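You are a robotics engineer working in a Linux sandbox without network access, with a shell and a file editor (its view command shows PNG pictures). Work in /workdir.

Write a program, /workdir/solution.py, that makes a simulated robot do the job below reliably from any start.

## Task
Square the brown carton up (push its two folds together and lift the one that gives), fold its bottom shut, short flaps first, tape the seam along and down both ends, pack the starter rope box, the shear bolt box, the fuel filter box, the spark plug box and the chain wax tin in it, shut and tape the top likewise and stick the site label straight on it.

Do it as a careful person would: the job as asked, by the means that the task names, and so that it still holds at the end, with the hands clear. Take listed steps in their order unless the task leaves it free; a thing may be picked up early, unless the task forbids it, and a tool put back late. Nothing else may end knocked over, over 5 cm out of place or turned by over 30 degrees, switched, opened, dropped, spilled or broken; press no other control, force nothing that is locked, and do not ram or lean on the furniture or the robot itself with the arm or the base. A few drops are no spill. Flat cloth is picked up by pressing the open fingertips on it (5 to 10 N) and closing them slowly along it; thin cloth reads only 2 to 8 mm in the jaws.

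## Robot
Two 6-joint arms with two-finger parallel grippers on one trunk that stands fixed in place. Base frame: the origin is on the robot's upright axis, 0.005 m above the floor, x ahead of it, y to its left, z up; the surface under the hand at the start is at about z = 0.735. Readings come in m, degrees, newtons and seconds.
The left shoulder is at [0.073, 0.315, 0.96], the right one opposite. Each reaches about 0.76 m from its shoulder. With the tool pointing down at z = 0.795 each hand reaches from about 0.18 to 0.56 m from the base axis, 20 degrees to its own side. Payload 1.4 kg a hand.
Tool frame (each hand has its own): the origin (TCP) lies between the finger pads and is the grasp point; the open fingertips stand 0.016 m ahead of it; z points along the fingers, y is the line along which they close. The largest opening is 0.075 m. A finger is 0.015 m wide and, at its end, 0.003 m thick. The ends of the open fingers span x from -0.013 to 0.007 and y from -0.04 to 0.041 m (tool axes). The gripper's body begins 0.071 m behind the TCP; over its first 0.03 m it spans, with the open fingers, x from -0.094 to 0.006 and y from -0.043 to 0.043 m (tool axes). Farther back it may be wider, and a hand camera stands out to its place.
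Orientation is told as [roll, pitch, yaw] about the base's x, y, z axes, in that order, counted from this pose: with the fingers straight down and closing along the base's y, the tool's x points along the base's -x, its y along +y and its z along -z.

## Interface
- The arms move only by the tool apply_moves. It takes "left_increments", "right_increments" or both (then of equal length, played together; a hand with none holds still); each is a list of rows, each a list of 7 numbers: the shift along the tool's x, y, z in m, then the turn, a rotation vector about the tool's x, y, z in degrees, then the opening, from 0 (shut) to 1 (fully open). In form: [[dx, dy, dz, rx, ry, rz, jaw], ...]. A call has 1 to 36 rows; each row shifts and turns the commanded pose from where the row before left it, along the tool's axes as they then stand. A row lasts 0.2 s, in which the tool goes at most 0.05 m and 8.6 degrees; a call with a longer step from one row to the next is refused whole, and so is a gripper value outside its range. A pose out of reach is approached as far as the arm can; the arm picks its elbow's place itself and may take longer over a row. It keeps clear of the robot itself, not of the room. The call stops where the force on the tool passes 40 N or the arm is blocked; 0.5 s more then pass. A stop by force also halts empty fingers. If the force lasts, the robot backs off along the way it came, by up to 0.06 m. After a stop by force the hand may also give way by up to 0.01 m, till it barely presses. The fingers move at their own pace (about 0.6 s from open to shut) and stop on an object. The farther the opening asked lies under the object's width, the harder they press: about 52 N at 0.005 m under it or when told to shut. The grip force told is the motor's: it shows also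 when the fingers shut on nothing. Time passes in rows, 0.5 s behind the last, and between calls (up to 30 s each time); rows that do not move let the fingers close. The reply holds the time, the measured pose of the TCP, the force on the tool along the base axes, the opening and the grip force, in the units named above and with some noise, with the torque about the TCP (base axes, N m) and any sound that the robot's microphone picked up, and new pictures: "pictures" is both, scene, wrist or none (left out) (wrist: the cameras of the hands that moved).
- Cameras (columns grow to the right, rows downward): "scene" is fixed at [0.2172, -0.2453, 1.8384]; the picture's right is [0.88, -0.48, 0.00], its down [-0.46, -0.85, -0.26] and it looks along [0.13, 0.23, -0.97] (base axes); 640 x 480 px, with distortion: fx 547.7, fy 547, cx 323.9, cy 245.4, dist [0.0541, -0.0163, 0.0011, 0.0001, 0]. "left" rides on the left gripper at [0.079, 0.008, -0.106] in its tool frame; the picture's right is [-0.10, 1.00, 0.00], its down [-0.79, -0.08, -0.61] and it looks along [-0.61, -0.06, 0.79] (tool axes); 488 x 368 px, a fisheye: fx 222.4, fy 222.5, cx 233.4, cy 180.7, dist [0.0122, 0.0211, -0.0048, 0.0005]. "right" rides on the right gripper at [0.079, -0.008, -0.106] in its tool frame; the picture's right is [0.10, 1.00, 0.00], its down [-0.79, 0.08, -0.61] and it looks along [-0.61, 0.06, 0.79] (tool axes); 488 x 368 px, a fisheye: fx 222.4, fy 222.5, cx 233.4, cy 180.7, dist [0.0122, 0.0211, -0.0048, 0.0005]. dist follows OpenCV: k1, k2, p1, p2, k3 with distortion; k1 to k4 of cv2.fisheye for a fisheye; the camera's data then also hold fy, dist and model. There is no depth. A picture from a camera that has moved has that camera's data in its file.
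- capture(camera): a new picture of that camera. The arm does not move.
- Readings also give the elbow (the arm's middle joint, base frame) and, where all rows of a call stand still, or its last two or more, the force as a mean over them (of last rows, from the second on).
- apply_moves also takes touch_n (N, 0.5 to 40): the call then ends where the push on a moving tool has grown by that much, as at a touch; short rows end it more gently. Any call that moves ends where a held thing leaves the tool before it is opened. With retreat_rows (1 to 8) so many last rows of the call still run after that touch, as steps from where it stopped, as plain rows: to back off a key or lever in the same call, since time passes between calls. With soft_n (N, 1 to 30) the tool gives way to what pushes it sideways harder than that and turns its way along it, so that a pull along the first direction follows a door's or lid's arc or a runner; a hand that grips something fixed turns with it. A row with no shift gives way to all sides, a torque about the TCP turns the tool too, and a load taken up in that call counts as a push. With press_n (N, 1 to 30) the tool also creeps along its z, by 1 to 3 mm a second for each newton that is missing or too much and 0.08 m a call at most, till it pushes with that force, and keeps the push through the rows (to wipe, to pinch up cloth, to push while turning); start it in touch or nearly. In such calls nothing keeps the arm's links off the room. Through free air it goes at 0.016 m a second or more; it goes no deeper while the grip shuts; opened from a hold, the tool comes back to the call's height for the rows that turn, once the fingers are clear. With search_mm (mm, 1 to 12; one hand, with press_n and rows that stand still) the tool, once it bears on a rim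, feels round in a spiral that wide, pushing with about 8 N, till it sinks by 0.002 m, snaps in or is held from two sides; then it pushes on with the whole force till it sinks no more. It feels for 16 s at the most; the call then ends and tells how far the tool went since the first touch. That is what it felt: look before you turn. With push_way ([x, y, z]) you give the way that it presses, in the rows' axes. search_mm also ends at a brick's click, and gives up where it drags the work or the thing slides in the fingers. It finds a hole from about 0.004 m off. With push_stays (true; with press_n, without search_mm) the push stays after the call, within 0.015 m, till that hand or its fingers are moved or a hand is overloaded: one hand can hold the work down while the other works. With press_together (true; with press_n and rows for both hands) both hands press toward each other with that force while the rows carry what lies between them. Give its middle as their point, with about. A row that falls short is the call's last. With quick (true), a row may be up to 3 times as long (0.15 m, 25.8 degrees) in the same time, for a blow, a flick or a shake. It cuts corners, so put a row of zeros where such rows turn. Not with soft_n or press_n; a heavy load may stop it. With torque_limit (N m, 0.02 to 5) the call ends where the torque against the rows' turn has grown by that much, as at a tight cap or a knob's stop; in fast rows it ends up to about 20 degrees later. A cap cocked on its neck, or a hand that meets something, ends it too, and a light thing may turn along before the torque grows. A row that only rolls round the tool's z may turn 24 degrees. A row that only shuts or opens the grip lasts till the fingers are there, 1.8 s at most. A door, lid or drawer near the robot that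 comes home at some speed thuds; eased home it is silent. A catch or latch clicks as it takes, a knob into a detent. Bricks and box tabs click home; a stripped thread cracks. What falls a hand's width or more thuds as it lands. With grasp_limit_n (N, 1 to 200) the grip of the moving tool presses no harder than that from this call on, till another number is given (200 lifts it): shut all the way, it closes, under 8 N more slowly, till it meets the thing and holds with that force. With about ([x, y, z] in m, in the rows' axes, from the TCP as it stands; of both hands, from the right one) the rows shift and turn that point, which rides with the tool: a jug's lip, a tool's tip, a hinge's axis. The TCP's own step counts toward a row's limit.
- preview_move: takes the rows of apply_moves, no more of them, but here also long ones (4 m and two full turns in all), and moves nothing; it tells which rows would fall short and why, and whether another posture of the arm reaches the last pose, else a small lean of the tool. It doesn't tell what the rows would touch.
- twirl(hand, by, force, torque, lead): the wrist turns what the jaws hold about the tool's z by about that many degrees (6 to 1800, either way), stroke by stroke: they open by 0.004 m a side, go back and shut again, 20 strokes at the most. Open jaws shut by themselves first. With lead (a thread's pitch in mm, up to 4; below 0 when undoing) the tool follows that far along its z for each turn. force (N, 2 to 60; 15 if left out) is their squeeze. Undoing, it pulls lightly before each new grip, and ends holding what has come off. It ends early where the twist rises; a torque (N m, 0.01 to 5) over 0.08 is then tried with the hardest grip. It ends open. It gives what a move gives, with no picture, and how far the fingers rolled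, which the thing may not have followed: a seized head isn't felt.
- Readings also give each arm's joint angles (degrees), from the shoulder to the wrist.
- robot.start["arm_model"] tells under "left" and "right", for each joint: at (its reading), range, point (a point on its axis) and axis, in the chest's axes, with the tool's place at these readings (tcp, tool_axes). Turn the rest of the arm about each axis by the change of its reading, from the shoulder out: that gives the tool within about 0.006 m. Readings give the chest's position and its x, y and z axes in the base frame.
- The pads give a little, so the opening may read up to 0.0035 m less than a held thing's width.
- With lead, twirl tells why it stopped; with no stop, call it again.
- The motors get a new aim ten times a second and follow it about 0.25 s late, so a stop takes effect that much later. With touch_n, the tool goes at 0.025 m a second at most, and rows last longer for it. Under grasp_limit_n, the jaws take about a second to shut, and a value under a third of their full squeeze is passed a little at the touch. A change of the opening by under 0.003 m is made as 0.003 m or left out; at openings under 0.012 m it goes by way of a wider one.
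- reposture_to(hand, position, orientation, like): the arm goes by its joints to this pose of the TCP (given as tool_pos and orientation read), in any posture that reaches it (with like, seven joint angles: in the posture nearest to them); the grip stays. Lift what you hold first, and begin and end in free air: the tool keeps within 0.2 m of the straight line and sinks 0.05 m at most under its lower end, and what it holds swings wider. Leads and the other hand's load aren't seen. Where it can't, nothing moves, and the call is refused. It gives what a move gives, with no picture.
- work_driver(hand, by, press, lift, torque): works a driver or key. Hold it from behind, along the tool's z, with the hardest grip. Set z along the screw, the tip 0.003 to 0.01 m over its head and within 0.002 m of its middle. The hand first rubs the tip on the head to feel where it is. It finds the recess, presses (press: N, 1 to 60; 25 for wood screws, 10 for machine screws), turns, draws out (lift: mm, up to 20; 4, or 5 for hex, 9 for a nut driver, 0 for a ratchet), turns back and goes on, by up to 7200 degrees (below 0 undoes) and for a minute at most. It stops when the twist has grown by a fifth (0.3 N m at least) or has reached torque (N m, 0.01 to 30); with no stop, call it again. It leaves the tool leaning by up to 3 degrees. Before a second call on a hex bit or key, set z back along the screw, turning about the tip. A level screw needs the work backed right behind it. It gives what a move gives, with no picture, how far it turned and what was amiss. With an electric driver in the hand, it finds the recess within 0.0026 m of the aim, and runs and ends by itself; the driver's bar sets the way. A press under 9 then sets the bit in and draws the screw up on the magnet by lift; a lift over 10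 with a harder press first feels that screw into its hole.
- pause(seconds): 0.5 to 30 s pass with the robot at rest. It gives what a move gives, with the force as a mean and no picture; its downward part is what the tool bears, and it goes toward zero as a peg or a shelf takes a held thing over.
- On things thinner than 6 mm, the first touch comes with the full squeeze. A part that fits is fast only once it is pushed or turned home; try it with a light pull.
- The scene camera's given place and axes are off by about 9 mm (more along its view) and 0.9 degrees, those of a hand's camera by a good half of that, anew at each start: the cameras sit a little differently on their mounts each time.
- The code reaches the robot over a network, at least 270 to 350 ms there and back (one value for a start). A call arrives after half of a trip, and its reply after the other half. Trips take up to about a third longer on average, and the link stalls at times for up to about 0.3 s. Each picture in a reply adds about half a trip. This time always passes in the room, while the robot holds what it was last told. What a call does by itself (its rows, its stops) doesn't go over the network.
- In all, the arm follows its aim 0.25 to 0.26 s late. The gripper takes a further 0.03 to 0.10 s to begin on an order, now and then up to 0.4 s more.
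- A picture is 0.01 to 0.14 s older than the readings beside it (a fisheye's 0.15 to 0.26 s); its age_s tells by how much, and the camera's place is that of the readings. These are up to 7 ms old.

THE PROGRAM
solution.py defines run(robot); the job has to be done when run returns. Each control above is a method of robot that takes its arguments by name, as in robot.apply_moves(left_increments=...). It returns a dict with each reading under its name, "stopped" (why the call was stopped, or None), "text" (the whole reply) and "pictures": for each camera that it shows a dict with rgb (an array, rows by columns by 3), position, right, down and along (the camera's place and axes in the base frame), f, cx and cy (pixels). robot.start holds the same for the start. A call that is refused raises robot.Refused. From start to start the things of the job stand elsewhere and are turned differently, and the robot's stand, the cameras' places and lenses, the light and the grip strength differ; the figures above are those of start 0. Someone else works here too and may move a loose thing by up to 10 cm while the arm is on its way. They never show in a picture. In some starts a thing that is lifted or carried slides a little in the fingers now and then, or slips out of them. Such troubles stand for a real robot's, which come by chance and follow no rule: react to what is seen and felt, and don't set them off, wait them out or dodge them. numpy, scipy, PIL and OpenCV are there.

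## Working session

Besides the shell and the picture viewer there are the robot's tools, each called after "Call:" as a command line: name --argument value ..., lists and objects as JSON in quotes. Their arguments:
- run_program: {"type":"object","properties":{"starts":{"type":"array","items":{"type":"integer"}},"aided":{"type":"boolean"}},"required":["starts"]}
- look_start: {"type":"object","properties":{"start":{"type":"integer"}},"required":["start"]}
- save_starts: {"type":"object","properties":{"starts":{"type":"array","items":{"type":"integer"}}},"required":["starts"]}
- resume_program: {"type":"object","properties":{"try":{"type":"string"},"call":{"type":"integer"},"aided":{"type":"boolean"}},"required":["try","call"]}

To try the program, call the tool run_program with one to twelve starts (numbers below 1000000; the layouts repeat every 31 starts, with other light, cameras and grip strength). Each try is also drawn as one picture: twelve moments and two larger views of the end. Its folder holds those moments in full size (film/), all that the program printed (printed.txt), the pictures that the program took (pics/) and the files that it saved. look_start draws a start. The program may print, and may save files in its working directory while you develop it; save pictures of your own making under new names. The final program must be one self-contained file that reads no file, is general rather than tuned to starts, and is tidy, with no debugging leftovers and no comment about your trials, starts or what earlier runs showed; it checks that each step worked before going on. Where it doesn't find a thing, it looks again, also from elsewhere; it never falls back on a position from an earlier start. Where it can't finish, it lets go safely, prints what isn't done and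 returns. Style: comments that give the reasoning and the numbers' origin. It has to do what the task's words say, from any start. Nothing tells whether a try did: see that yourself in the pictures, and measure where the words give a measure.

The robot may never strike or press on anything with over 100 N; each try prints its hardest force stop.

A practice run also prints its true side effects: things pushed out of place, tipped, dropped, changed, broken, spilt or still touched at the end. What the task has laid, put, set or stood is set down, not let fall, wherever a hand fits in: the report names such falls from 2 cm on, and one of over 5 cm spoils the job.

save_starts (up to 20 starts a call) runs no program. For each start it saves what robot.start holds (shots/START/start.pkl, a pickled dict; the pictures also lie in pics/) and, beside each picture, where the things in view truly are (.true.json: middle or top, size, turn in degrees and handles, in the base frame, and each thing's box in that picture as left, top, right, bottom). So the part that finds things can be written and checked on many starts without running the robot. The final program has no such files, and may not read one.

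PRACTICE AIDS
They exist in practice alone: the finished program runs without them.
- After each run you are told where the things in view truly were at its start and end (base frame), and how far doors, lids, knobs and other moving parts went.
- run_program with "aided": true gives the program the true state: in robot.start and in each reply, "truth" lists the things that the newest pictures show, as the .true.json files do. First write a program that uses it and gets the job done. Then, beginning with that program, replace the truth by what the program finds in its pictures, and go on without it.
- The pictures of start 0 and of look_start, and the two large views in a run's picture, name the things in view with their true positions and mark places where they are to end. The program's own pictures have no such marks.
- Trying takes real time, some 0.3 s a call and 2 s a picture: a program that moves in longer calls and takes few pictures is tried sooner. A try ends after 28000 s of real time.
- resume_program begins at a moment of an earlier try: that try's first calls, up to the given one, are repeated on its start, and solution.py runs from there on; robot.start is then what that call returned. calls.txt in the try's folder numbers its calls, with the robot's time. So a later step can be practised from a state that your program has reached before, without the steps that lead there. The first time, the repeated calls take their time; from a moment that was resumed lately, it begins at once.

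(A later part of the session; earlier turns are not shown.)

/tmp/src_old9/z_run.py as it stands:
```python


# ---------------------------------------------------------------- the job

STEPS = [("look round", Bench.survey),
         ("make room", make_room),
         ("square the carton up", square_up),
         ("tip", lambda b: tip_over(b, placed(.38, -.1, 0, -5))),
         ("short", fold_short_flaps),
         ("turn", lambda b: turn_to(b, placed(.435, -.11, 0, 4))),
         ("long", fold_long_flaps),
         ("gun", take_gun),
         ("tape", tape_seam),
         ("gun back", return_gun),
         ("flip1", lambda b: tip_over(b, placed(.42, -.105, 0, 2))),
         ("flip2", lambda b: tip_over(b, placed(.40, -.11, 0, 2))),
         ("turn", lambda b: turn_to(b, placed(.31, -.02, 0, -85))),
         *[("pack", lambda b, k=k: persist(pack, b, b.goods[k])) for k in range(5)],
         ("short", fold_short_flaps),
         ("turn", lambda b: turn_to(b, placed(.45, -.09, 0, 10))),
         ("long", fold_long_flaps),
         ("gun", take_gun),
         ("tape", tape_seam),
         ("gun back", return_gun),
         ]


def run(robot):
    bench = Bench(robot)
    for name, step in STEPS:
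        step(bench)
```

```bash
cd /workdir; cat src/h_carrying.py src/i_squaring.py
```

```text
# ---------------------------------------------------------------- taking and putting down

def persist(step, bench, *arguments):
    """Do a step that starts from what it sees; try again if it fails."""
    for tries_left in (3, 2, 1, 0):
        try:
            return step(bench, *arguments)
        except Failed as trouble:
            recover(bench)
            if not tries_left:
                raise
            print(f"Once more, since {trouble}.")


def recover(bench):
    """Get both hands into free air, and look for what has slipped out of them."""
    lost = []
    for arm in bench.arms:
        thing = arm.load.thing
        if thing and arm.gap < thing.width - 0.012:
            lost.append(release(arm))
        elif not thing and arm.gap > arm.aim.gap + 0.0015:  # they are shut on a flap
            bench.move({arm: [Aim(arm.pose, 0.03)]}, rest=2)
        ways = [((back + up) / 100, [Aim(shift(z=up) @ arm.pose @ shift(z=-back) @ turn(Y, -pitch))])
                for back, up, pitch in ((0, 0, 0), (0, 0.06, 0), (0.06, 0, 0), (0.05, 0.04, 0),
                                        (0.05, 0.1, 10), (0.05, 0.15, 20))]
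        for blocks in (bench.obstacles() + bench.other_arm(arm), CHEST):
            path = best_path(arm, ways, blocks)
            if path:
                bench.move({arm: path}, speed=0.06)
                break
    for thing in lost:
        bench.find(thing)


def release(arm):
    """Note that an arm's load now lies below where it was held."""
    thing, pose = arm.load.thing, arm.pose @ arm.load.seat
    thing.take([*pose[:2, 3], yaw_of(pose)])
    arm.load = Load()
    return thing


def best_grasp(bench, thing, room_after):
    """The path to a grasp for which room_after(load) says that the thing can be put down."""
    blocks = bench.obstacles(thing)

    def room_for(path):
        spare = room(thing.arm, path, blocks)
        return min(spare, room_after(thing.as_load(path[-1].pose))) if spare > 0 else spare

    return rate(thing.grasps(), room_for).option


def take(bench, thing, room_after=lambda load: AMPLE):
    """Grasp and lift a thing, unless it is held already."""
    arm = thing.arm
    if arm.load.thing is thing:
        return
    path = bench.reach_for(thing, lambda: {
        arm: needed(best_grasp(bench, thing, room_after), f"take the {thing.name}")})[arm]
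    bench.move({arm: path}, speed=0.06)
    if norm(arm.miss) < 0.012:
        bench.move({arm: [path[-1]._replace(gap=0)]}, grasp_limit_n=thing.grip)
    LOG('  take', thing.name, STATE(bench, [arm]))
    if abs(arm.gap - thing.width) > 0.007:
        bench.move({arm: [path[-1]] * 2 + path[::-1]}, speed=0.06)
        raise Failed(f"the grasp missed the {thing.name}")
    thing.home = thing.pose if thing.home is None else thing.home
    arm.load, thing.pose = thing.as_load(arm.pose), None
    bench.move({arm: [Aim(shift(z=0.05) @ path[-1].pose)]}, speed=0.06)


def check_hold(arm):
    if arm.gap < arm.load.thing.width - 0.012:
        raise Failed(f"the {arm.load.thing.name} has slipped out")


def gauge(bench, arm):
    """See how a load sits in the jaws: it may have slid or swivelled between them."""
    def pose(v):
        return arm.pose @ nudge([v[0], 0, v[1], 0, v[2], 0]) @ arm.load.seat

    thing, (view,) = arm.load.thing, bench.look([arm])
    check_hold(arm)
    del view.loads[arm]
    found = fit([view], lambda v: {thing.colour: apply(pose(v), thing.faces)}, [0, 0, 0],
                [0.006, 0.006, 6], FROM_AFAR)
    LOG('  gauge #%d' % G.n, thing.name, found.values * [1e3, 1e3, 1], found.match, found.shown, found.doubt * [1e3, 1e3, 1])
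    if found.match > 0.5:
        arm.load = thing.as_load(arm.pose, pose(found.values))


def lowering(pose, load):
    """The path that sets a load down at a pose, with the gap to which the jaws will open."""
    return [Aim(shift(z=height) @ pose @ inv(load.seat), min(load.thing.width + 0.02, OPENING))
            for height in (0.06, 0.01, -0.001)]


def held(path):
    """A path with the jaws left as they are."""
    return [aim._replace(gap=None) for aim in path]


def set_down(bench, arm, path):
    """Follow a path with the jaws shut, open them at its end and go back along it."""
    bench.move({arm: held(path)}, speed=0.06)
    LOG('  down', STATE(bench, [arm]))
    check_hold(arm)
    release(arm)
    bench.move({arm: [path[-1]] * 2 + path[::-1]}, speed=0.08)


def parking_places(bench, thing, keep_out):
    """Free places for a thing; they cost least where it is easily taken again, far from the carton."""
    arm, blocks = thing.arm, bench.obstacles(thing)
    places = np.array([placed(*arm.shoulder[:2, 3], thing.height, way * arm.side) @ placed(far, 0, 0, yaw)
                       for way in range(-45, 91, 3) for far in np.arange(0.2, 0.63, 0.02) for yaw in (0, -35, 35)])
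    around = moved(places, balls_on([block(*box) for box in thing.boxes]))
    places = places[(bench.on_table(around).min(1) > 0.015) & (distance_to(blocks, around) > 0.03)
                    & (distance_to(keep_out, around) > 0.025)]
    q, margin = arm.joints_for(places @ thing.grasp())
    spare = np.minimum(0.001 * margin, distance_to(blocks, arm_balls(arm.links(q), OPENING)))
    costs = (0.006 * (spare < 0.005) + np.clip(AMPLE - spare, 0, AMPLE) / 4
             + np.maximum(0.36 - norm((places - bench.carton.pose)[:, :3, 3]), 0) / 50)
    return list(zip(costs, places))


def put(bench, thing, places):
    """Put a thing at the best of some (cost, pose) places."""
    blocks = bench.obstacles(thing)

    def best_place(load):
        return rate(places, lambda pose: room(thing.arm, lowering(pose, load), blocks, load))

    take(bench, thing, lambda load: best_place(load).room)
    arm = thing.arm
    path = lowering(needed(best_place(arm.load).option, f"put the {thing.name} down"), arm.load)
    bench.approach({arm: held(path)})
    set_down(bench, arm, path)
    bench.find(thing, bench.look([arm]))


def take_for(bench, thing, room_after):
    """Take a thing by a grasp that suits some work. If it lies or is held such that there is none,
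    it is first put where it can be taken better."""
    load = thing.arm.load
    if room_after(load) <= 0 if load.thing is thing else not best_grasp(bench, thing, room_after):
        LOG('  regrasp', thing.name)
        put(bench, thing, parking_places(bench, thing, [hull(bench.carton, bench.carton.pose, 0.02)]))
    take(bench, thing, room_after)


# ---------------------------------------------------------------- squaring the carton up

# The carton lies on one long wall. Its left fold stays on the table; the right one rises. Shut
# fingertips hardly slide on card or table, so they land first, push only then, and follow the card.
FLAT = LONG + SHORT + CARD
# As the tube goes over to the left it is slid to the right, so that it stays above where it lay.
SLIDE = 0.085
# A crease springs back by some 50 degrees: from 135 to about square. The stages give the corner's
# angle, the share of the slide, and how hard the right fold is pushed to the left and down.
SQUARING = [(40, 0, 6.5, 1.5), (55, 0, 4.5, 1.5), (70, 0, 3.5, 1.5), (85, 0.4, 3.5, 2), (100, 1, 3, 2),
            (107, 1, 3, 7), (120, 1, 2, 8), (137, 1, 1, 8), (137, 1, 1, 8), (120, 1, 0, 3), (100, 1, 0, 0)]


def diagonal(corner):
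    """From the left fold's hinge to the right one's."""
    return np.array([LONG + SHORT * cos(corner), 0, SHORT * sin(corner)])


def left_fold(pose, corner=2):
    """A frame on the table under the lying carton's left fold, x to the right and y away."""
    return pose @ shift(-diagonal(corner)[0] / 2)


def off(aim, way, force=NO_FORCE):
    """An aim moved some way; it pushes only if a force is given."""
    return Aim(shift(*way) @ aim.pose, aim.gap, force, aim.at)


def touching(frame, place, attitude, point=FINGERTIP, force=NO_FORCE, gap=0.0):
    """The aim that puts a point of the fingers at a place, all told in a frame."""
    return Aim(frame @ shift(*place - apply(attitude, point)) @ attitude, gap, frame[:3, :3] @ force,
               np.array(point))


def squaring_paths(frame, goal, corner, arm):
    """On the flat carton a push has a lever of only 3 mm to open it, and none at all if it bears on
    the card's outer edges. So each hand pokes its fold with one corner of its tips, tilted such that
    this is as high as the hinge when they stand on the table: 4 mm on the left, 9 mm on the right.
    The right hand is open, so that its other finger can bear down on the tube once it leans over."""
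    stages = [(max(angle, corner), between(frame, goal, share), np.array([push, 0, press]))
              for angle, share, push, press in SQUARING]

    def stopping(pitch, lean):
        def at(there, x, z, force=NO_FORCE):
            return touching(there, [x, 0, z], hand(0 * Z, 103, pitch, lean), [0.006, -0.002, TIP], force)
        # The tips stand on the table while the wall is a ramp; later the hand draws back from it.
        x = -0.004 - CARD * sin(corner)
        return [at(frame, x, 0.08), *[at(frame, x, 0.003)] * 2,
                *(at(there, x, 0.003, push[0] * (X - Z) / 2 - 2 * Z) if angle < 80 else
                  at(there, -0.007 - 0.0022 * max(angle - 100, 0), 0.012, push[0] * X * (angle < 110))
                  for angle, there, push in stages), at(goal, -0.04, 0.07)]

    def pushing(pitch, lean):
        gap = 0.017 / sin(lean) / cos(pitch)  # the upper tip is 17 mm higher than the lower one

        def at(there, angle, x, z=0.0, force=NO_FORCE):
            return touching(there, diagonal(angle) + [x, 0, CARD * (angle < AJAR) + z],
                            hand(0 * Z, 103, pitch, lean), [-0.009, -gap / 2, TIP], force, gap)
        return [at(frame, corner, 0.012, 0.08), at(frame, corner, 0.007 + 0.012 * (corner > AJAR)),
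                at(frame, corner, -0.008 * (corner < AJAR)),
                *(at(there, angle, 0, 0, -push) for angle, there, push in stages),
                at(goal, 80, 0.03, 0.05)]

    if arm.side > 0:
        paths = [stopping(pitch, -44) for pitch in (20, 10, 30, 40)]
    else:
        paths = [pushing(*tilt) for tilt in ((32, 24), (34, 17), (29, 30))]
    return [(k / 1000, path) for k, path in enumerate(paths)]


def sliding_paths(start, end, arm):
    """A fingertip grips the card about three times as well as the table does."""
    for pitch, out, far in itertools.product((20, 30, 40, 5), (0.15, 0.11), (-0.03, 0.03)):
        def on(frame, height, force=NO_FORCE):
            return touching(frame, [-out * arm.side, far, 0.013 + height], hand(0 * Z, 90, pitch), force=force)
        drag = 1.2 * unit(change_of(start, end)[:3]) - 2 * Z
        yield abs(pitch - 20) / 1e4 + (0.15 - out) / 50, [
            on(start, 0.09), on(start, 0), on(start, 0, -2 * Z), on(end, 0, drag), on(end, 0), on(end, 0.07)]


def squaring_needs(bench):
    fold = left_fold(np.eye(4))
    return [Need(arm, squaring_paths(fold, fold @ shift(SLIDE), 2, arm)) for arm in bench.arms]


def place_to_square_up(bench):
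    """Where the flat carton should lie for both hands to have room at its folds, and to tip it."""
    carton, blocks, across = bench.carton, bench.fixtures(), turn(Z, CROSSWISE)
    tube = carton.at(left_fold(across) @ shift(SLIDE + LONG / 2))
    tube.corner = 90
    needs = squaring_needs(bench) + tipping_needs(bench, tube, across)

    def room_for(pose):
        # The near flaps may hang over the table's edge, but not the walls.
        spare = standing_room(bench, carton, [pose], overhang=0.055)[0] + 0.005
        return min(spare, room_at(pose, needs, blocks) - 0.003) if spare > 0 else spare

    changes = itertools.product(np.arange(-5, 6) * 0.02, np.arange(-5, 3) * 0.025, (0, -8, 8))
    return choose([(np.hypot(x, y) / 50 + abs(yaw) / 8000 + 0.004 * bool(x or y or yaw),
                    carton.pose @ placed(x, y, 0, yaw)) for x, y, yaw in changes], room_for,
                  "square the carton up")


def make_room(bench):
    """Put aside what lies round the carton, and slide it to where it can be squared up."""
    carton = bench.carton
    for _ in range(4):
        pose = place_to_square_up(bench)
        LOG('  slide', change_of(carton.pose, pose)[[0, 1, 5]])
        make_way(bench, [hull(carton, pose, -0.003)], pose, squaring_needs(bench))
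        if np.allclose(pose, carton.pose):
            return
        bench.move(bench.both_reach_for(lambda arm: sliding_paths(carton.pose, pose, arm),
                                        "slide the carton"), speed=0.06)
        carton.pose = pose
        bench.find(carton, bench.look())


def break_open(bench, stop, poke):
    """Push the flat carton's folds together and lift the right one. The card first comes up as one
    stiff plate, and gives at 12 to 20 N. Tells whether it did."""
    left, right = bench.arms
    way = bench.carton.pose[:3, :3]
    bench.move({arm: [arm.aim._replace(force=-3.5 * Z)] for arm in bench.arms})
    poke = off(poke, (right.pose - right.aim.pose)[2, 3] * Z, way @ [-2, 0, -1])
    bench.move({right: [poke]}, speed=0.02)

    def squeeze(*stages):
        """The left tips bear on the table, whose friction takes half the push."""
        bench.move({left: [stop._replace(force=way @ (force * (X - Z) / 2 - 2 * Z)) for _, force in stages],
                    right: [off(poke, way @ (fold - flat), -force * way @ unit(fold))
                            for fold, force in stages]}, speed=0.05)
        return norm(left.tip - right.tip)

    flat = diagonal(2)
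    raised = unit(diagonal(36)) * norm(flat)
    rigid = squeeze((flat, 6), (raised, 7))
    gave = any(squeeze((raised, force)) < rigid - 0.008 for force in range(11, 27, 3))
    LOG('gave', gave, norm(bench.right.aim.force), STATE(bench))
    if not gave:
        squeeze((raised, 7), (flat, 6), (flat, 0))
    return gave


def square_up(bench):
    """Open the tube, and bend it so far past square that it springs back to square."""
    carton = bench.carton
    if carton.corner < AJAR:
        make_room(bench)
    goal = left_fold(carton.pose, carton.corner) @ shift(SLIDE * (carton.corner < 45))
    paths = bench.both_reach_for(
        lambda arm: squaring_paths(left_fold(carton.pose, carton.corner), goal, carton.corner, arm),
        "square the carton up")
    bench.move({arm: path[:2] for arm, path in paths.items()}, speed=0.06, grasp_limit_n=200)
    if carton.corner > AJAR or break_open(bench, *(path[2] for path in paths.values())):
        bench.move({arm: path[2 + (carton.corner < AJAR):] for arm, path in paths.items()}, speed=0.06)
        carton.corner, carton.pose = 85, goal @ shift(diagonal(85)[0] / 2)
    else:
        bench.move({arm: path[1::-1] for arm, path in paths.items()}, speed=0.06)
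    bench.find(carton, bench.look())
    if carton.corner < 77:
        raise Failed("the carton does not stay square")
```

```bash
cd /workdir; cat src/j_spots.py src/k_flaps.py src/l_taping.py
```

```text
# ---------------------------------------------------------------- moving the carton

# Each piece of work wants the carton at a spot of its own: with its long side pointing away from
# the robot, or across. A need is an arm's choice of paths for that work, in the carton's frame.
LENGTHWISE, CROSSWISE = 0, -90
Need = namedtuple("Need", "arm options load", defaults=(Load(),))
ENOUGH = 0.008
MOVE_COST = 0.006  # so much more room is worth moving the carton for


def turned_to(pose, yaw, period=180):
    """Of the poses that differ by half turns, or by quarter turns, the one nearest to a yaw."""
    return pose @ turn(Z, period * round((yaw - yaw_of(pose)) / period))


def ahead(pose):
    return turned_to(pose, 0, 90)


def options_at(spot, need):
    return [(cost, carried(spot, path)) for cost, path in need.options]


def room_at(spot, needs, blocks):
    spare = AMPLE
    for need in needs:
        if spare > 0:
            spare = min(spare, best_room(need.arm, options_at(spot, need), blocks, need.load))
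    return spare


def with_later(spare, spot, later, blocks):
    """Needs that could be met elsewhere count only once there is enough room for the others."""
    return min(spare, max(room_at(spot, later, blocks), 0) + ENOUGH) if spare > ENOUGH else spare


def make_way(bench, keep_out, spot=np.eye(4), needs=(), things=None):
    """Put aside the loose things that lie in some blocks or leave no room for some needs."""
    staying = bench.fixtures()
    swept = [each for need in needs for each in swept_by(
        need.arm, best_path(need.arm, options_at(spot, need), staying, need.load) or [], need.load)]
    least = min(room_at(spot, needs, staying), ENOUGH)
    for thing in things or bench.loose:
        if thing.pose is None:
            continue
        if (distance_to(keep_out, balls_on(thing.blocks())) < ENOUGH
                or room_at(spot, needs, staying + thing.blocks()) < least):
            LOG('  park', thing.name)
            persist(put, bench, thing, parking_places(bench, thing, keep_out + swept))
        staying += thing.blocks()


def hull(carton, pose, margin):
    at, half = block(*carton.boxes[0], pose)
    return at, half + margin


def standing_room(bench, carton, poses, keep_free=(), overhang=0.02):
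    """The room round the carton at each of some poses; it may overhang the table by a little."""
    around = moved(np.array(poses), balls_on([block(*carton.boxes[0])]))
    return np.minimum(distance_to([*bench.fixtures(), *keep_free], around) - 0.005,
                      bench.on_table(around).min(1) + overhang)


def spots_for(bench, carton, yaw, keep_free=()):
    """Where the carton can stand. A spot costs more the farther off and the tighter it is, and for
    each loose thing that lies there."""
    spots = np.array([placed(x, y, 0, yaw + turned) for x in np.arange(0.28, 0.57, 0.02)
                      for y in np.arange(-0.3, 0.31, 0.025) for turned in range(-36, 37, 6)])
    spare = standing_room(bench, carton, spots, keep_free)
    spots, spare = spots[spare > 0.005], spare[spare > 0.005]
    costs = (np.maximum(AMPLE - spare, 0) + norm((spots - carton.pose)[:, :3, 3]) / 60
             + np.abs(wrap(yaw_of(spots) - yaw)) / 3e4)
    for thing in bench.loose:
        if thing.pose is not None:
            costs += (0.004 if thing is bench.gun else 0.002) * (distance_to([hull(carton, np.eye(4), 0.05)],
                                          moved(inv(spots), balls_on(thing.blocks()))) < 0)
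    return list(zip(costs, spots))


def tipping_paths(carton, goal, arm):
    """Two fingertips hold the carton by its side walls, nearer than its middle, so that its own
    weight swings it over. It rolls as if on its far edge, which is meanwhile carried to the goal.
    The bare tube folds up again at the least push, but stands much the other way: so the right
    fingertip is put higher than the left one."""
    start = ahead(carton.pose)
    far, wide, _ = apply(inv(start) @ carton.pose, carton.faces).max((0, 1))
    middle, bare = carton.body[2, 3], wide > LONG / 2
    wide -= SHORT / 2 * abs(cos(carton.corner)) * bare
    # The carton's angle, its lift, the squeeze, and how far the fingertips are off its walls.
    stages = [(0, 0.07, 0, 0.05), (0, 0, 0, 0.02), (0, 0, 0, 0), (0, 0, 11, 0),
              *((angle, 0.02, 11, 0) for angle in np.linspace(8, 72, 7)), (78, 0.002, 11, 0),
              (90, -0.001, 8, 0), (90, -0.001, 0, 0), (90, 0, 0, 0.03), (90, 0.04, 0, 0.06)]
    tips = [shift(z=lift) @ between(start @ shift(far), goal @ shift(-middle), np.interp(angle, [8, 65], [0, 1]))
            @ shift(*apply(turn(Y, angle), [-far - 0.03, arm.side * (wide + 0.002 + out),
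                                            middle - arm.side * 0.007 * bare]))
            for angle, lift, _, out in stages]
    for first, last, lean in itertools.product((60, 45, 30), (-18, -5, 10), (50, 56, 44)):
        yield (78 + last - first) / 1e4 + abs(lean - 50) / 3000, [
            Aim(tip @ hand(0 * Z, 0, np.interp(angle, [0, 80], [first, last]), -arm.side * lean), 0,
                -arm.side * force * tip[:3, 1] + 0.5 * Z * (lift > 0))
            for tip, (angle, lift, force, _) in zip(tips, stages)]


def tipping_needs(bench, carton, frame=np.eye(4)):
    """For a carton to be tipped about where it is, told in a frame."""
    return [Need(arm, options_at(inv(frame), Need(arm, tipping_paths(carton, ahead(carton.pose), arm))))
            for arm in bench.arms]


def tip_over(bench, yaw, needs=(), later=()):
    """Roll the carton a quarter turn away from the robot, to a spot that suits some needs."""
    carton, blocks = bench.carton, bench.fixtures()

    def tipping(spot):
        return [Need(arm, list(tipping_paths(carton, ahead(spot), arm))) for arm in bench.arms]

    def room_for(spot):
        spare = room_at(spot, needs, blocks)
        if spare > 0:
            spare = min(spare, room_at(np.eye(4), tipping(spot), blocks))
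        return with_later(spare, spot, later, blocks)

    tipped = carton.tipped(ahead(carton.pose))
    spots = [(cost + abs(change[5]) / 1e4, spot) for cost, spot in spots_for(bench, tipped, yaw)
             for change in [change_of(ahead(carton.pose), ahead(spot))]
             if norm(change[:2]) < 0.15 and abs(change[5]) < 20]
    spot = choose(spots, room_for, "tip the carton")
    make_way(bench, [hull(carton, carton.pose, 0), hull(tipped, spot, 0.025)], needs=tipping(spot))
    paths = bench.both_reach_for(lambda arm: tipping_paths(carton, ahead(spot), arm), "tip the carton")
    try:
        bench.move(paths, speed=0.08)
    except Failed as trouble:
        print(f"While tipping the carton, {trouble}.")
        recover(bench)
    before, after = carton.at(carton.pose), carton.tipped(ahead(spot))
    carton.become(after)
    views = bench.views_of(carton.body[:3, 3], bench.arms)
    carton.become(max((after, before), key=lambda state: state.best_fit(views, bench.free_for(carton)).match))
    bench.find(carton, views)
    if not np.allclose(carton.tilt, after.tilt):
        raise Failed("the carton did not tip over")


def way_to(bench, goal):
    """Poses that lead the standing carton to a goal, if need be in a bow round what is fixed."""
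    carton, shares = bench.carton, np.linspace(0, 1, 9)
    straight = [between(carton.pose, goal, share) for share in shares]
    ways = [(np.hypot(x, y) / 20, [shift(x * sin(180 * share), y * sin(180 * share)) @ pose
                                   for share, pose in zip(shares, straight)])
            for x, y in itertools.product((0, -0.025, 0.025, -0.05, 0.05), repeat=2)]
    return rate(ways, lambda way: standing_room(bench, carton, way[1:], overhang=0.07).min() + 0.005).option


def turning_paths(tops):
    """A hand pinches an upright long flap and takes the carton's top through some poses."""
    for side, along, back, pitch in itertools.product((1, -1), (0, 0.03, -0.03), (0, 180), (25, 10, 40)):
        grasp = hand([along, side * (SHORT + CARD) / 2, 0.04], back, pitch)
        first, last = tops[0] @ grasp, tops[-1] @ grasp
        yield abs(along) / 20 + abs(pitch - 25) / 1e4, [
            Aim(shift(z=0.09) @ first, 0.04), Aim(first, 0.04),
            *(Aim(shift(z=0.004) @ top @ grasp, 0) for top in tops),
            Aim(last, 0), *[Aim(last, 0.04)] * 3, Aim(shift(z=0.08) @ last, 0.04)]


def drag_toward(bench, goal):
    """Take the standing carton by a long flap, as far toward a goal as one grasp will go."""
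    carton = bench.carton
    ways = list(filter(None, (way_to(bench, goal @ turn(Z, half)) for half in (0, 180))))

    def best(blocks):
        options = [(cost + abs(change_of(way[0], way[-1])[5]) / 1e4 + extra, (arm, path, way[:count]))
                   for way in ways for count, extra in ((9, 0), (7, 0.01), (5, 0.011), (3, 0.02))
                   for cost, path in turning_paths([pose @ shift(z=carton.top[2, 3])
                                                    for pose in [carton.pose, *way[1:count]]])
                   for arm in bench.arms]
        return choose(options, lambda option: room(*option[:2], blocks), "turn the carton")

    arm, path, way = best(bench.fixtures())
    ways = [way]
    make_way(bench, [hull(carton, pose, 0.01) for pose in way[1:]] + [hull(carton, goal, 0.02)])
    (arm, path), = bench.reach_for(carton, lambda: dict([best(bench.obstacles(carton))[:2]])).items()
    bench.move({arm: path[:2]}, speed=0.08)
    bench.move({arm: [path[1]._replace(gap=0)]}, grasp_limit_n=30)
    if not 0.001 < arm.gap < 2 * CARD:
        raise Failed("the fingers missed the flap")
    try:
        bench.move({arm: path[2:]}, speed=0.08)
    finally:
        carton.pose = upright(arm.pose @ inv(path[1].pose) @ carton.pose)
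    bench.find(carton, bench.look())


def bring(bench, yaw, needs, later=(), keep_free=()):
    """Get the standing carton to a spot that suits some needs, and if it can later ones too."""
    carton, blocks = bench.carton, bench.fixtures()

    def room_for(spot):
        return with_later(room_at(spot, needs, blocks), spot, later, blocks)

    for moves in range(6):
        here = turned_to(carton.pose, yaw)
        spots = [(cost + MOVE_COST * (1 + moves / 2), spot)
                 for cost, spot in spots_for(bench, carton, yaw, keep_free) if carton.flaps[0] < 25]
        if abs(wrap(yaw_of(here) - yaw)) < 42 and standing_room(bench, carton, [here], keep_free)[0] > -0.005:
            spots.append((0, here))
        spot = choose(spots, room_for, "work at the carton")
        LOG('  spot', spot[:2, 3], int(yaw_of(spot)), room_for(spot), 'here' if spot is here else '')
        if spot is here:
            return make_way(bench, [], here, needs)
        drag_toward(bench, spot)
    raise Failed("the carton does not get to where the hands can work at it")


# ---------------------------------------------------------------- folding the flaps

WAY_BACK = 6  # so many of a path's last aims let the flap rise again


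def on_flap(top, arm, half, angle, force, pitch, yaw, out=0.0):
    """A fingertip 55 mm up the outer face of the flap on an arm's side, pushing square to it."""
    flap = top @ shift(y=arm.side * half) @ turn(X, arm.side * angle)
    tip = apply(flap, [0, arm.side * (CARD + out + 0.0075 * abs(cos(pitch + angle))), 0.054])
    return Aim(hand(tip, yaw_of(top) - arm.side * yaw, pitch), 0, -arm.side * force * flap[:3, 1])


def short_flap_paths(top, arm):
    """Bent right down into the carton, the short flaps spring back to level. The hands lean out
    so far that they clear each other."""
    for yaw in (88, 80):
        def at(angle, force, out=0.0):
            pitch = np.interp(angle, [30, 90, 140, 170], [40, 36, 23, 10])
            return on_flap(top @ shift(z=-CARD), arm, LONG / 2, angle, force, pitch, yaw, out)
        yield (88 - yaw) / 2000, [
            off(at(0, 0, 0.06), 0.05 * Z), at(0, 0, 0.02), at(0, 0),
            *(at(angle, min(1 + angle / 12, 4.5)) for angle in range(10, 171, 20)),
            at(150, 1), at(125, 0), at(100, 0), at(75, 0), at(40, 0, 0.03), at(0, 0, 0.03)]


def long_flap_paths(top, arm):
    for yaw in (75, 90, 60):
        def at(angle, force, out=0.0):
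            pitch = np.interp(angle, [45, 80], [40, 50]) + max(75 - yaw, 0) / 3
            return on_flap(top, arm, SHORT / 2, angle, force, pitch, yaw, out)
        yield abs(yaw - 75) / 5000, [
            off(at(0, 0, 0.06), 0.05 * Z), at(0, 0, 0.02), at(0, 0),
            *(at(angle, min(2 + angle / 6, 8)) for angle in range(10, 91, 10)), at(90, 10),
            at(75, 2), at(65, 0), at(55, 0), at(40, 0, 0.03), at(20, 0, 0.04), at(0, 0, 0.05)]


def short_flap_needs(bench, height):
    return [Need(arm, list(short_flap_paths(placed(0, 0, height, 90), arm))) for arm in bench.arms]


def long_flap_needs(bench, height):
    return [Need(arm, list(long_flap_paths(shift(z=height), arm))) for arm in bench.arms]


def fold_flaps(bench, paths_for, which, angle):
    """Fold the flaps on both sides. Held down for some seconds, a crease springs back less."""
    carton = bench.carton
    paths = bench.both_reach_for(lambda arm: paths_for(ahead(carton.top), arm), "fold the flaps")
    bench.move({arm: path[:-WAY_BACK] for arm, path in paths.items()}, speed=0.055, rest=25)
    short_by = max(arm.miss[2] for arm in bench.arms)
    LOG('  folded', STATE(bench), TRUE())
    bench.move({arm: path[-WAY_BACK:] for arm, path in paths.items()}, speed=0.06)
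    carton.flaps[which] = angle
    bench.find(carton, bench.look())
    if short_by > 0.025 or carton.flaps[which].min() < angle - 20:
        raise Failed("the flaps did not go down")


# ---------------------------------------------------------------- taping

TAB = 0.046  # the leaflet shows the tape about this far down each end
Stroke = namedtuple("Stroke", "start far_wall onto_top first_part along round_edge near_wall cut away")
# The gun's slant from the upright has to keep its side plate off the far edge, which a skew helps,
# and its blade and roll off the near one. With cost: the slants at both walls, and the skew.
GUN_TILTS = [((far - 12) / 1500 + (48 - near) / 2000, (far, near, skew))
             for far, skew in ((12, 8), (15, 11), (18, 14)) for near in (48, 43)]


def stroke_for(top, seat, far, near, skew):
    """The roller's way up the far wall, along the seam and down the near wall, where the gun is
    tilted until the blade bites. Pushing round a corner, it would slip back; so it goes free there."""
    def at(x, z, slant, yaw=0.0, push=(0, 0)):
        attitude = turn(Z, yaw) @ turn(X, 90) @ turn(Z, slant - 90) @ inv(seat)
        return touching(top, [x, 0, z], attitude, apply(seat, ROLLER), [push[0], 0, push[1]], None)

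    wall, level = LONG / 2 + CARD + ROLLER_RADIUS, CARD + ROLLER_RADIUS - 0.002
    over = 22 + (far - 12) * 1.5
    return Stroke(
        [at(wall + 0.012, 0.045, over + 5, -skew), at(wall + 0.016, 0, far + 6, -skew),
         at(wall + 0.014, -TAB, far + 3, -skew), at(wall - 0.002, -TAB, far, -skew),
         *[at(wall - 0.002, -TAB, far, -skew, (-6.5, 0))] * 2],
        [at(wall - 0.002, -0.025, far + 1, -skew, (-6.5, 0)), at(wall - 0.002, -0.005, far + 5, -skew, (-6, 0)),
         at(wall, 0.006, far + 8, -skew / 2), at(wall, level + 0.012, over + 6)],
        [at(0.099, level + 0.012, over + 2), at(0.098, level, over + 2),
         *[at(0.098, level, over + 2, 0, (0, -5))] * 2],
        [at(0.055, level, over - 2, 0, (0, -10))],
        [at(-0.095, level, near, 0, (0, -10))],
        [at(-0.104, level, near, 0, (0, -8)), at(-0.104, level, near),
         at(-wall - 0.01, level + 0.004, near), at(-wall - 0.01, -0.018, near),
         *[at(-wall, -0.018, near, 0, (2, 0))] * 2],
        [at(-wall, -0.012, near, 0, (4.5, 0)), at(-wall, -TAB, near, 0, (5, 0))],
        [at(-wall, -TAB, 34, 0, (5, 0)), at(-wall - 0.005, -TAB - 0.003, 22, 0, (4, 0))],
        [at(-wall - 0.005, -TAB, 22), at(-wall - 0.03, -TAB, 22), at(-wall - 0.025, 0.04, 32)])


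def shutting_paths(top):
    """The open fingers land on both long flaps and close as they press them down."""
    for yaw, pitch in itertools.product((-40, -30, -50), (40, 32, 48)):
        def at(angle, force, height=0.0):
            y, z = apply(turn(X, angle), [0, CARD, 0.06])[1:]
            gap = min((SHORT + 2 * y - 0.003) / cos(yaw), OPENING)
            return touching(top, [-0.052, 0, z + height - 0.003], hand(0 * Z, yaw, pitch), [0.006, 0, TIP], -force * Z, gap)
        yield (abs(yaw + 40) + abs(pitch - 40)) / 5000, [
            at(48, 0, 0.05), at(48, 0), *(at(angle, (angle - 48) / 4) for angle in range(55, 91, 7)), at(90, 17)]


def steadying_paths(top):
    """A fingertip bears on the taped part of the left flap."""
    for yaw, pitch in itertools.product((-75, -60, -90, -45), (38, 48, 28)):
        def at(height, force=0):
            return touching(top, [0.04, 0.045, CARD + height - 0.003], hand(0 * Z, yaw, pitch), [0.006, 0, TIP], -force * Z)
        yield (abs(yaw + 75) + abs(pitch - 38)) / 5000, [off(at(0.05), 0.05 * top[:3, 1]), at(0.02), at(0), at(0, 12)]


def stroke_paths(top, seat):
    return [(cost, sum(stroke_for(top, seat, *tilt), [])) for cost, tilt in GUN_TILTS]


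def taping_needs(bench, height):
    top, load = shift(z=height), bench.gun.as_load(Gun.grasp(), np.eye(4))
    return [Need(bench.right, stroke_paths(top, load.seat), load),
            Need(bench.left, list(shutting_paths(top))), Need(bench.left, list(steadying_paths(top)))]


def tape_seam(bench):
    """The left hand holds the flaps shut and the carton still while the right one runs the gun."""
    left, right = bench.arms
    carton = bench.carton
    make_way(bench, [], ahead(carton.pose), taping_needs(bench, carton.top[2, 3]), bench.goods)
    blocks = bench.obstacles(carton, bench.gun)
    take_for(bench, bench.gun, lambda load: best_room(right, stroke_paths(ahead(carton.top), load.seat), blocks, load))

    def gun_tilt():
        return choose(GUN_TILTS, lambda tilt: room(right, sum(stroke_for(ahead(carton.top), right.load.seat, *tilt), []), blocks),
                      "run the tape gun")

    shut = bench.reach_for(carton, lambda: {
        left: choose_path(left, shutting_paths(ahead(carton.top)), blocks, "hold the flaps shut"),
        right: stroke_for(ahead(carton.top), right.load.seat, *gun_tilt()).start})[left]
    gauge(bench, right)
    top, tilt = ahead(carton.top), gun_tilt()
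    steady = choose_path(left, steadying_paths(top), blocks, "hold the carton")

    def roll(*parts, feel=0 * Z):
        """Do parts of the stroke. Where they end against the carton, that tells its place."""
        nonlocal top
        stroke = stroke_for(top, right.load.seat, *tilt)
        reply = bench.move({right: [aim for part in parts for aim in getattr(stroke, part)]}, speed=0.045)
        LOG('  ', parts[0], reply["heard"].count("rip"), "snap" in reply["heard"], STATE(bench, [right]))
        top = top @ shift(*feel * (right.miss @ top[:3, :3]))
        return reply["heard"]

    bench.move({left: shut}, speed=0.05, grasp_limit_n=200)
    LOG('   shut', tilt, STATE(bench, [left]), TRUE())
    top = shift(*left.miss[:2]) @ top
    roll("start", feel=X)
    roll("far_wall")
    roll("onto_top", feel=Z)
    roll("first_part")
    bench.move({left: [off(shut[-1], 0 * Z), off(shut[-1], 0.03 * Z), off(shut[-1], 0.05 * Z + 0.1 * top[:3, 1]), steady[0]]})
    roll("along")
    bench.move({left: steady}, speed=0.06)
    roll("round_edge", feel=X)
    roll("near_wall")
    roll("cut", "away")
    bench.move({left: steady[::-1]})
    carton.flaps[:4], carton.taped = 90, True
    bench.find(carton, bench.look())


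def lay_gun_down(bench, anywhere):
    """Back to where it lay, give or take a little; for the time being, another place will do."""
    gun = bench.gun
    places = [(np.hypot(x, y) / 5, gun.home @ shift(x, y)) for x, y in itertools.product((0, -0.015, 0.015), repeat=2)]
    if anywhere:
        places += [(cost + AMPLE, pose) for cost, pose in
                   parking_places(bench, gun, [hull(bench.carton, bench.carton.pose, 0.03)])]
    put(bench, gun, places)
    astray = change_of(gun.home, gun.pose)
    if not anywhere and (norm(astray[:3]) > 0.033 or norm(astray[3:]) > 18):
        raise Failed("the tape gun is not back in its place")
```

```bash
cd /workdir; cat src/m_packing.py src/n_label.py src/z_run.py; cat dev/mk.py; cat dev/lg.sh; ls dev dev/benches; nproc
```

```text
# ---------------------------------------------------------------- packing

# The short flaps sweep both ends of the carton, so everything goes lengthwise into its middle: the
# bolts on the rope at the far wall, the tin on the filter, the plug at the near wall. For each: its
# place across the carton, the height of its foot, and the lean that keeps the wedge of the fingers
# off what is beside them. A leaning box is set on one edge and settles as the jaws open.
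SLOTS = {"starter rope box": (0.044, 0, 22), "shear bolt box": (0.049, 0.024, 21),
         "fuel filter box": (-0.009, 0, 5), "spark plug box": (-0.06, 0.004, -22),
         "chain wax tin": (-0.011, 0.038, -5)}
FLOOR = 1.5 * CARD  # one layer of flaps in the middle, two at the ends


def packing_paths(spot, load):
    """Down through the middle of the carton, and over to the thing's place only near the end.
    High up, the wrist cannot point straight down."""
    good = load.thing
    across, foot, lean = SLOTS[good.name]
    foot += FLOOR + good.width / 2 * abs(sin(lean))
    for half, along, away in itertools.product((0, 180), (0, -0.003, 0.003, -0.006, 0.006), (0, 0.7)):
        yield abs(along) / 2, [
            Aim(spot @ shift(along, across * share, foot + height) @ turn(X, lean * share + away * pitch)
                @ turn(Z, half) @ inv(load.seat) @ turn(Y, -pitch), good.width + 0.009)
            for height, share, pitch in ((0.21 - foot, 0, 20), (0.11 - foot, 0, 7), (0.045, 1, 0),
                                         (0.008, 1, 0), (0, 1, 0))]


def packing_needs(goods):
    loads = [good.as_load(good.grasp(), np.eye(4)) for good in goods]
    return [Need(load.thing.arm, [option for option in packing_paths(np.eye(4), load) if not option[0]], load)
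            for load in loads]


def pack(bench, good):
    arm, carton = good.arm, bench.carton

    def best_for(load, brush=0.012):
        """The upright flaps give way, so the hand may brush them."""
        return rate(packing_paths(turned_to(carton.pose, CROSSWISE), load),
                    lambda path: min(room(arm, path, bench.fixtures(), load),
                                     room(arm, path, carton.blocks(), load) + brush))

    if good.pose is None or not carton.holds(good.pose):
        if not arm.load.thing:
            bring(bench, CROSSWISE, packing_needs([good]),
                  packing_needs(bench.goods[bench.goods.index(good) + 1:]) + short_flap_needs(bench, carton.top[2, 3]))
        # Jaws that lean against a box's sides would tilt it.
        take_for(bench, good, lambda load: best_for(load, 0.005).score if abs(load.seat[1, 1]) > 0.999 else -1)
        bench.reach_for(carton, lambda: {arm: held(needed(best_for(arm.load).option, f"pack the {good.name}"))})
        gauge(bench, arm)
        set_down(bench, arm, needed(best_for(arm.load).option, f"pack the {good.name}"))
        DBG('packed')
        LOG(INSIDE(bench))
        if not carton.holds(good.pose):
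            raise Failed(f"the {good.name} is not in the carton")
    good.pose = None


# ---------------------------------------------------------------- the label

# The label is pinched by its faces, at the end that stands out of the feeder. The fingers dip by a
# little more than their wedge, so that they can bring that end down on the carton; the rest of the
# label then hangs at HANG degrees. The hand may be turned in the label's plane and lie on either side.
PINCH, DIP, HANG = -0.043, 30, 43
LABEL_GRIPS = [(abs(yaw) / 6000, turn(Y, DIP) @ hand(0 * Z, yaw - roll, 0, roll))
               for yaw in (15, 0, -15, -30, -45, -60) for roll in (90, -90)]
LABEL_PLACES = [(np.hypot(x, y) / 8, shift(x, y, CARD)) for x in (0, 0.02, 0.04, -0.02, -0.04) for y in (0, 0.025)]


def peeling_path(label, grip):
    return [Aim(label.pose @ shift(PINCH + x, 0, z - 0.003) @ grip, gap) for x, z, gap in (
        (-0.04, 0.03, 0.03), (-0.03, 0, 0.03), (0, 0, 0.03), (-0.03, 0, 0), (-0.04, 0.03, 0), (-0.04, 0.11, 0))]


def laying_path(place, grip):
    """The label's far end lands first and the rest is swung down about it; the fingers draw out."""
    def at(angle, gap=0.0, x=0.0, y=0.0, z=0.0):
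        return Aim(place @ shift(LABEL_HALF[0] + x, y, z) @ turn(Y, angle) @ shift(PINCH - LABEL_HALF[0])
                   @ turn(Y, -angle) @ grip, gap)
    return [at(HANG, z=0.05), *(at(angle) for angle in (HANG, 30, 17, 5)),
            *[at(5, 0.012, z=0.004)] * 3, at(5, 0.012, -0.032, 0, 0.006), at(5, 0.012, -0.032, 0.1, 0.03)]


def dabbing_paths(place, spots):
    """Two fingertips press on each of some spots."""
    for yaw, pitch in itertools.product((80, 65, 95, 50), (30, 40, 50)):
        def at(x, y, z, force=0):
            return touching(place, [x, y, z - 0.003], hand(0 * Z, yaw, pitch), [0.006, 0, TIP], -force * Z, 0.019)
        yield abs(yaw - 80) / 5000 + (pitch - 30) / 5000, [
            at(*spots[0], 0.05),
            *(at(*spot, *how) for spot in spots for how in ((0.012, 0), (0, 0), (0, 6), (0, 6), (0, 0), (0.012, 0))),
            at(*spots[-1], 0.05)]


def label_grips(bench, blocks):
    return [(cost + AMPLE - min(spare, AMPLE), grip) for cost, grip in LABEL_GRIPS
            for spare in [room(bench.left, peeling_path(bench.label, grip), blocks, Load())] if spare > 0]


def label_needs(bench, height):
    grips = label_grips(bench, bench.obstacles(bench.label, bench.carton, *bench.loose))
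    return [Need(bench.left, [(cost + extra, laying_path(shift(z=height) @ place, grip))
                              for cost, grip in grips for extra, place in LABEL_PLACES[1::4]]),
            Need(bench.right, list(dabbing_paths(shift(z=height), [(0.08, 0.05)])))]


def stick_label(bench):
    left, right = bench.arms
    carton, label = bench.carton, bench.label

    def best_place(grip):
        return rate(LABEL_PLACES, lambda place: room(left, laying_path(ahead(carton.top) @ place, grip),
                                                     bench.obstacles(carton), Load()))

    if not left.load.blocks:
        grip = choose(label_grips(bench, bench.obstacles(label)), lambda grip: best_place(grip).room, "take the label")
        path = bench.reach_for(label, lambda: {left: peeling_path(label, grip)})[left]
        bench.move({left: path[:3]}, speed=0.05)
        bench.move({left: [path[2]._replace(gap=0)]}, grasp_limit_n=20)
        bench.move({left: path[3:]}, speed=0.04)
        hanging = [block(0, 0.1, -0.04, 0.04, -0.01, 0.01, inv(grip) @ turn(Y, HANG))]
        left.load = Load(seat=inv(grip), blocks=hanging, balls=balls_on(hanging))
        DBG('peeled')
    grip = inv(left.load.seat)
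    place = needed(best_place(grip).option, "lay the label")
    bench.find(carton, bench.views_of(carton.top[:3, 3], [right], 0.33, 15))
    lay = bench.reach_for(carton, lambda: {left: laying_path(ahead(carton.top) @ place, grip)})[left]
    place = ahead(carton.top) @ place
    bench.move({left: lay[:5]}, speed=0.05)
    left.load = Load()
    # The right hand holds the label's middle down while the left one comes off its glue.
    spots = [(0.038, 0), (0, 0), *itertools.product((-0.038, 0, 0.038), (0, -0.024, 0.024))]
    dabs = choose_path(right, dabbing_paths(place, spots), bench.obstacles(carton), "press the label on")
    bench.travel({right: dabs[0]})
    bench.move({right: dabs[:11]}, speed=0.05)
    bench.move({left: lay[5:]}, speed=0.04)
    bench.move({right: dabs[11:]}, speed=0.05)
    views = bench.views_of(place[:3, 3], bench.arms, 0.33)
    bench.find(carton, views)
    found = fit(views, lambda v: {"white": apply(place @ placed(v[0], v[1], 0, v[2]), LABEL_SHEET)}, [0, 0, 0],
                [0.02, 0.02, 10], FROM_AFAR)
    LOG('  label', found, wrap(yaw_of(place) + found.values[2] - yaw_of(carton.pose), 90), G.truth.get('site label'))


# ---------------------------------------------------------------- the job

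def stand_up(bench):
    if not bench.carton.stands:
        tip_over(bench, CROSSWISE, later=short_flap_needs(bench, FLAP + HEIGHT))


def fold_short_flaps(bench):
    bring(bench, CROSSWISE, short_flap_needs(bench, bench.carton.top[2, 3]))
    fold_flaps(bench, short_flap_paths, [1, 3], 90)


def fold_long_flaps(bench, last):
    """With them goes the hold by which the carton is moved, so its spot has to suit what follows."""
    height, shut = bench.carton.top[2, 3], bench.carton.at(np.eye(4))
    shut.flaps[:4] = 90
    needs = taping_needs(bench, height) + long_flap_needs(bench, height)
    if last:
        bring(bench, LENGTHWISE, needs + label_needs(bench, height),
              keep_free=[block(*box, bench.gun.home) for box in GUN_BOXES])
    else:
        bring(bench, LENGTHWISE, needs + tipping_needs(bench, shut))
    fold_flaps(bench, long_flap_paths, [0, 2], 48)


def turn_over(bench):
    carton = bench.carton
    if carton.taped and carton.stands:
        tip_over(bench, LENGTHWISE, tipping_needs(bench, carton.tipped(np.eye(4))))
    if not carton.stands:
        tip_over(bench, LENGTHWISE)


def stand_clear(bench):
    bench.travel({arm: Aim(arm.links(SURVEY[0])[-1], 0.03) for arm in bench.arms})


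STEPS = [("look round", Bench.survey),
         ("square the carton up", square_up),
         ("stand it on end", stand_up),
         ("fold the bottom's short flaps", fold_short_flaps),
         ("fold the bottom's long flaps", fold_long_flaps, False),
         ("tape the bottom", tape_seam),
         ("lay the tape gun down", lay_gun_down, True),
         ("turn the carton over", turn_over),
         *((f"pack the {name}", lambda bench, k: pack(bench, bench.goods[k]), k) for k, name in enumerate(GOODS)),
         ("fold the top's short flaps", fold_short_flaps),
         ("fold the top's long flaps", fold_long_flaps, True),
         ("tape the top", tape_seam),
         ("put the tape gun back", lay_gun_down, False),
         ("stick the label on", stick_label),
         ("take the hands away", stand_clear)]


def run(robot):
    bench = Bench(robot)
    for k, (_, step, *arguments) in enumerate(STEPS):
        try:
            persist(step, bench, *arguments)
        except Failed as trouble:
            print(f"Giving up, since {trouble}. Not done:", "; ".join(name for name, *_ in STEPS[k:]))
            return
# mk.py [from=RUN_startS:STEP] [stop=K] [dbg=N] [x=extra.py]  -> solution.py (dev build)
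import sys,glob,pickle
A=dict(a.split('=') for a in sys.argv[1:]);C={k:int(v) for k,v in A.items() if k in('stop','dbg','split')}
if 'cams' in A: C['cams']=A['cams']
if 'from' in A:
    r,k=A['from'].split(':');r,s=r.split('_');d=glob.glob('/workdir/runs/%03d_start%s'%(int(r),s))[0];C['src']=d+'/state%02d.pkl'%int(k);C['first']=int(A.get('first',k))
    print('resume',d.split('/')[-1],pickle.load(open(C['src'],'rb'))[1]['n'])
s=''.join(open(f).read() for f in sorted(glob.glob('/workdir/src/*.py')))+'\nCFG=%r\n'%C+open('/workdir/dev/freeze.py').read()+open('/workdir/dev/hook.py').read()+(open(A['x']).read() if 'x' in A else '')
compile(s,'solution.py','exec');open('/workdir/solution.py','w').write(s)
cat ${1:-$(/workdir/dev/last.sh)}/log.txt | sed -E 's/ p\[[^]]*\]//g; s/ g0.000//g; s/ [a-z][bt]f=0//g; s/\[ +/[/g; s/  +/ /g; s/ (bbf|fbf|lbf|rbf|lw)=9[0-9]//g; s/brown=//'
dev:
b.sh
benches
cal
cam.py
dry.py
e1.py
e10.py
e11.py
e12.py
e13.py
e14.py
e15.py
e16.py
e17.py
e18.py
e19.py
e2.py
e20.py
e21.py
e22.py
e23.py
e24.py
e3.py
e4.py
e5.py
e6.py
e7.py
e8.py
e9.py
env.py
freeze.py
hook.py
kfit.py
last.sh
lay.py
lg.sh
lib0.py
lib1.py
lp.sh
mk.py
mont.py
ov.py
sm.py
sub.py
tp.py
tr.py
vw.py
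x_a.py
x_b.py
x_grip.py
x_gun.py
x_mu.py
x_poke.py
x_self.py
x_survey.py

dev/benches:
14.pkl
2.pkl
20.pkl
24.pkl
29.pkl
6.pkl
2
```

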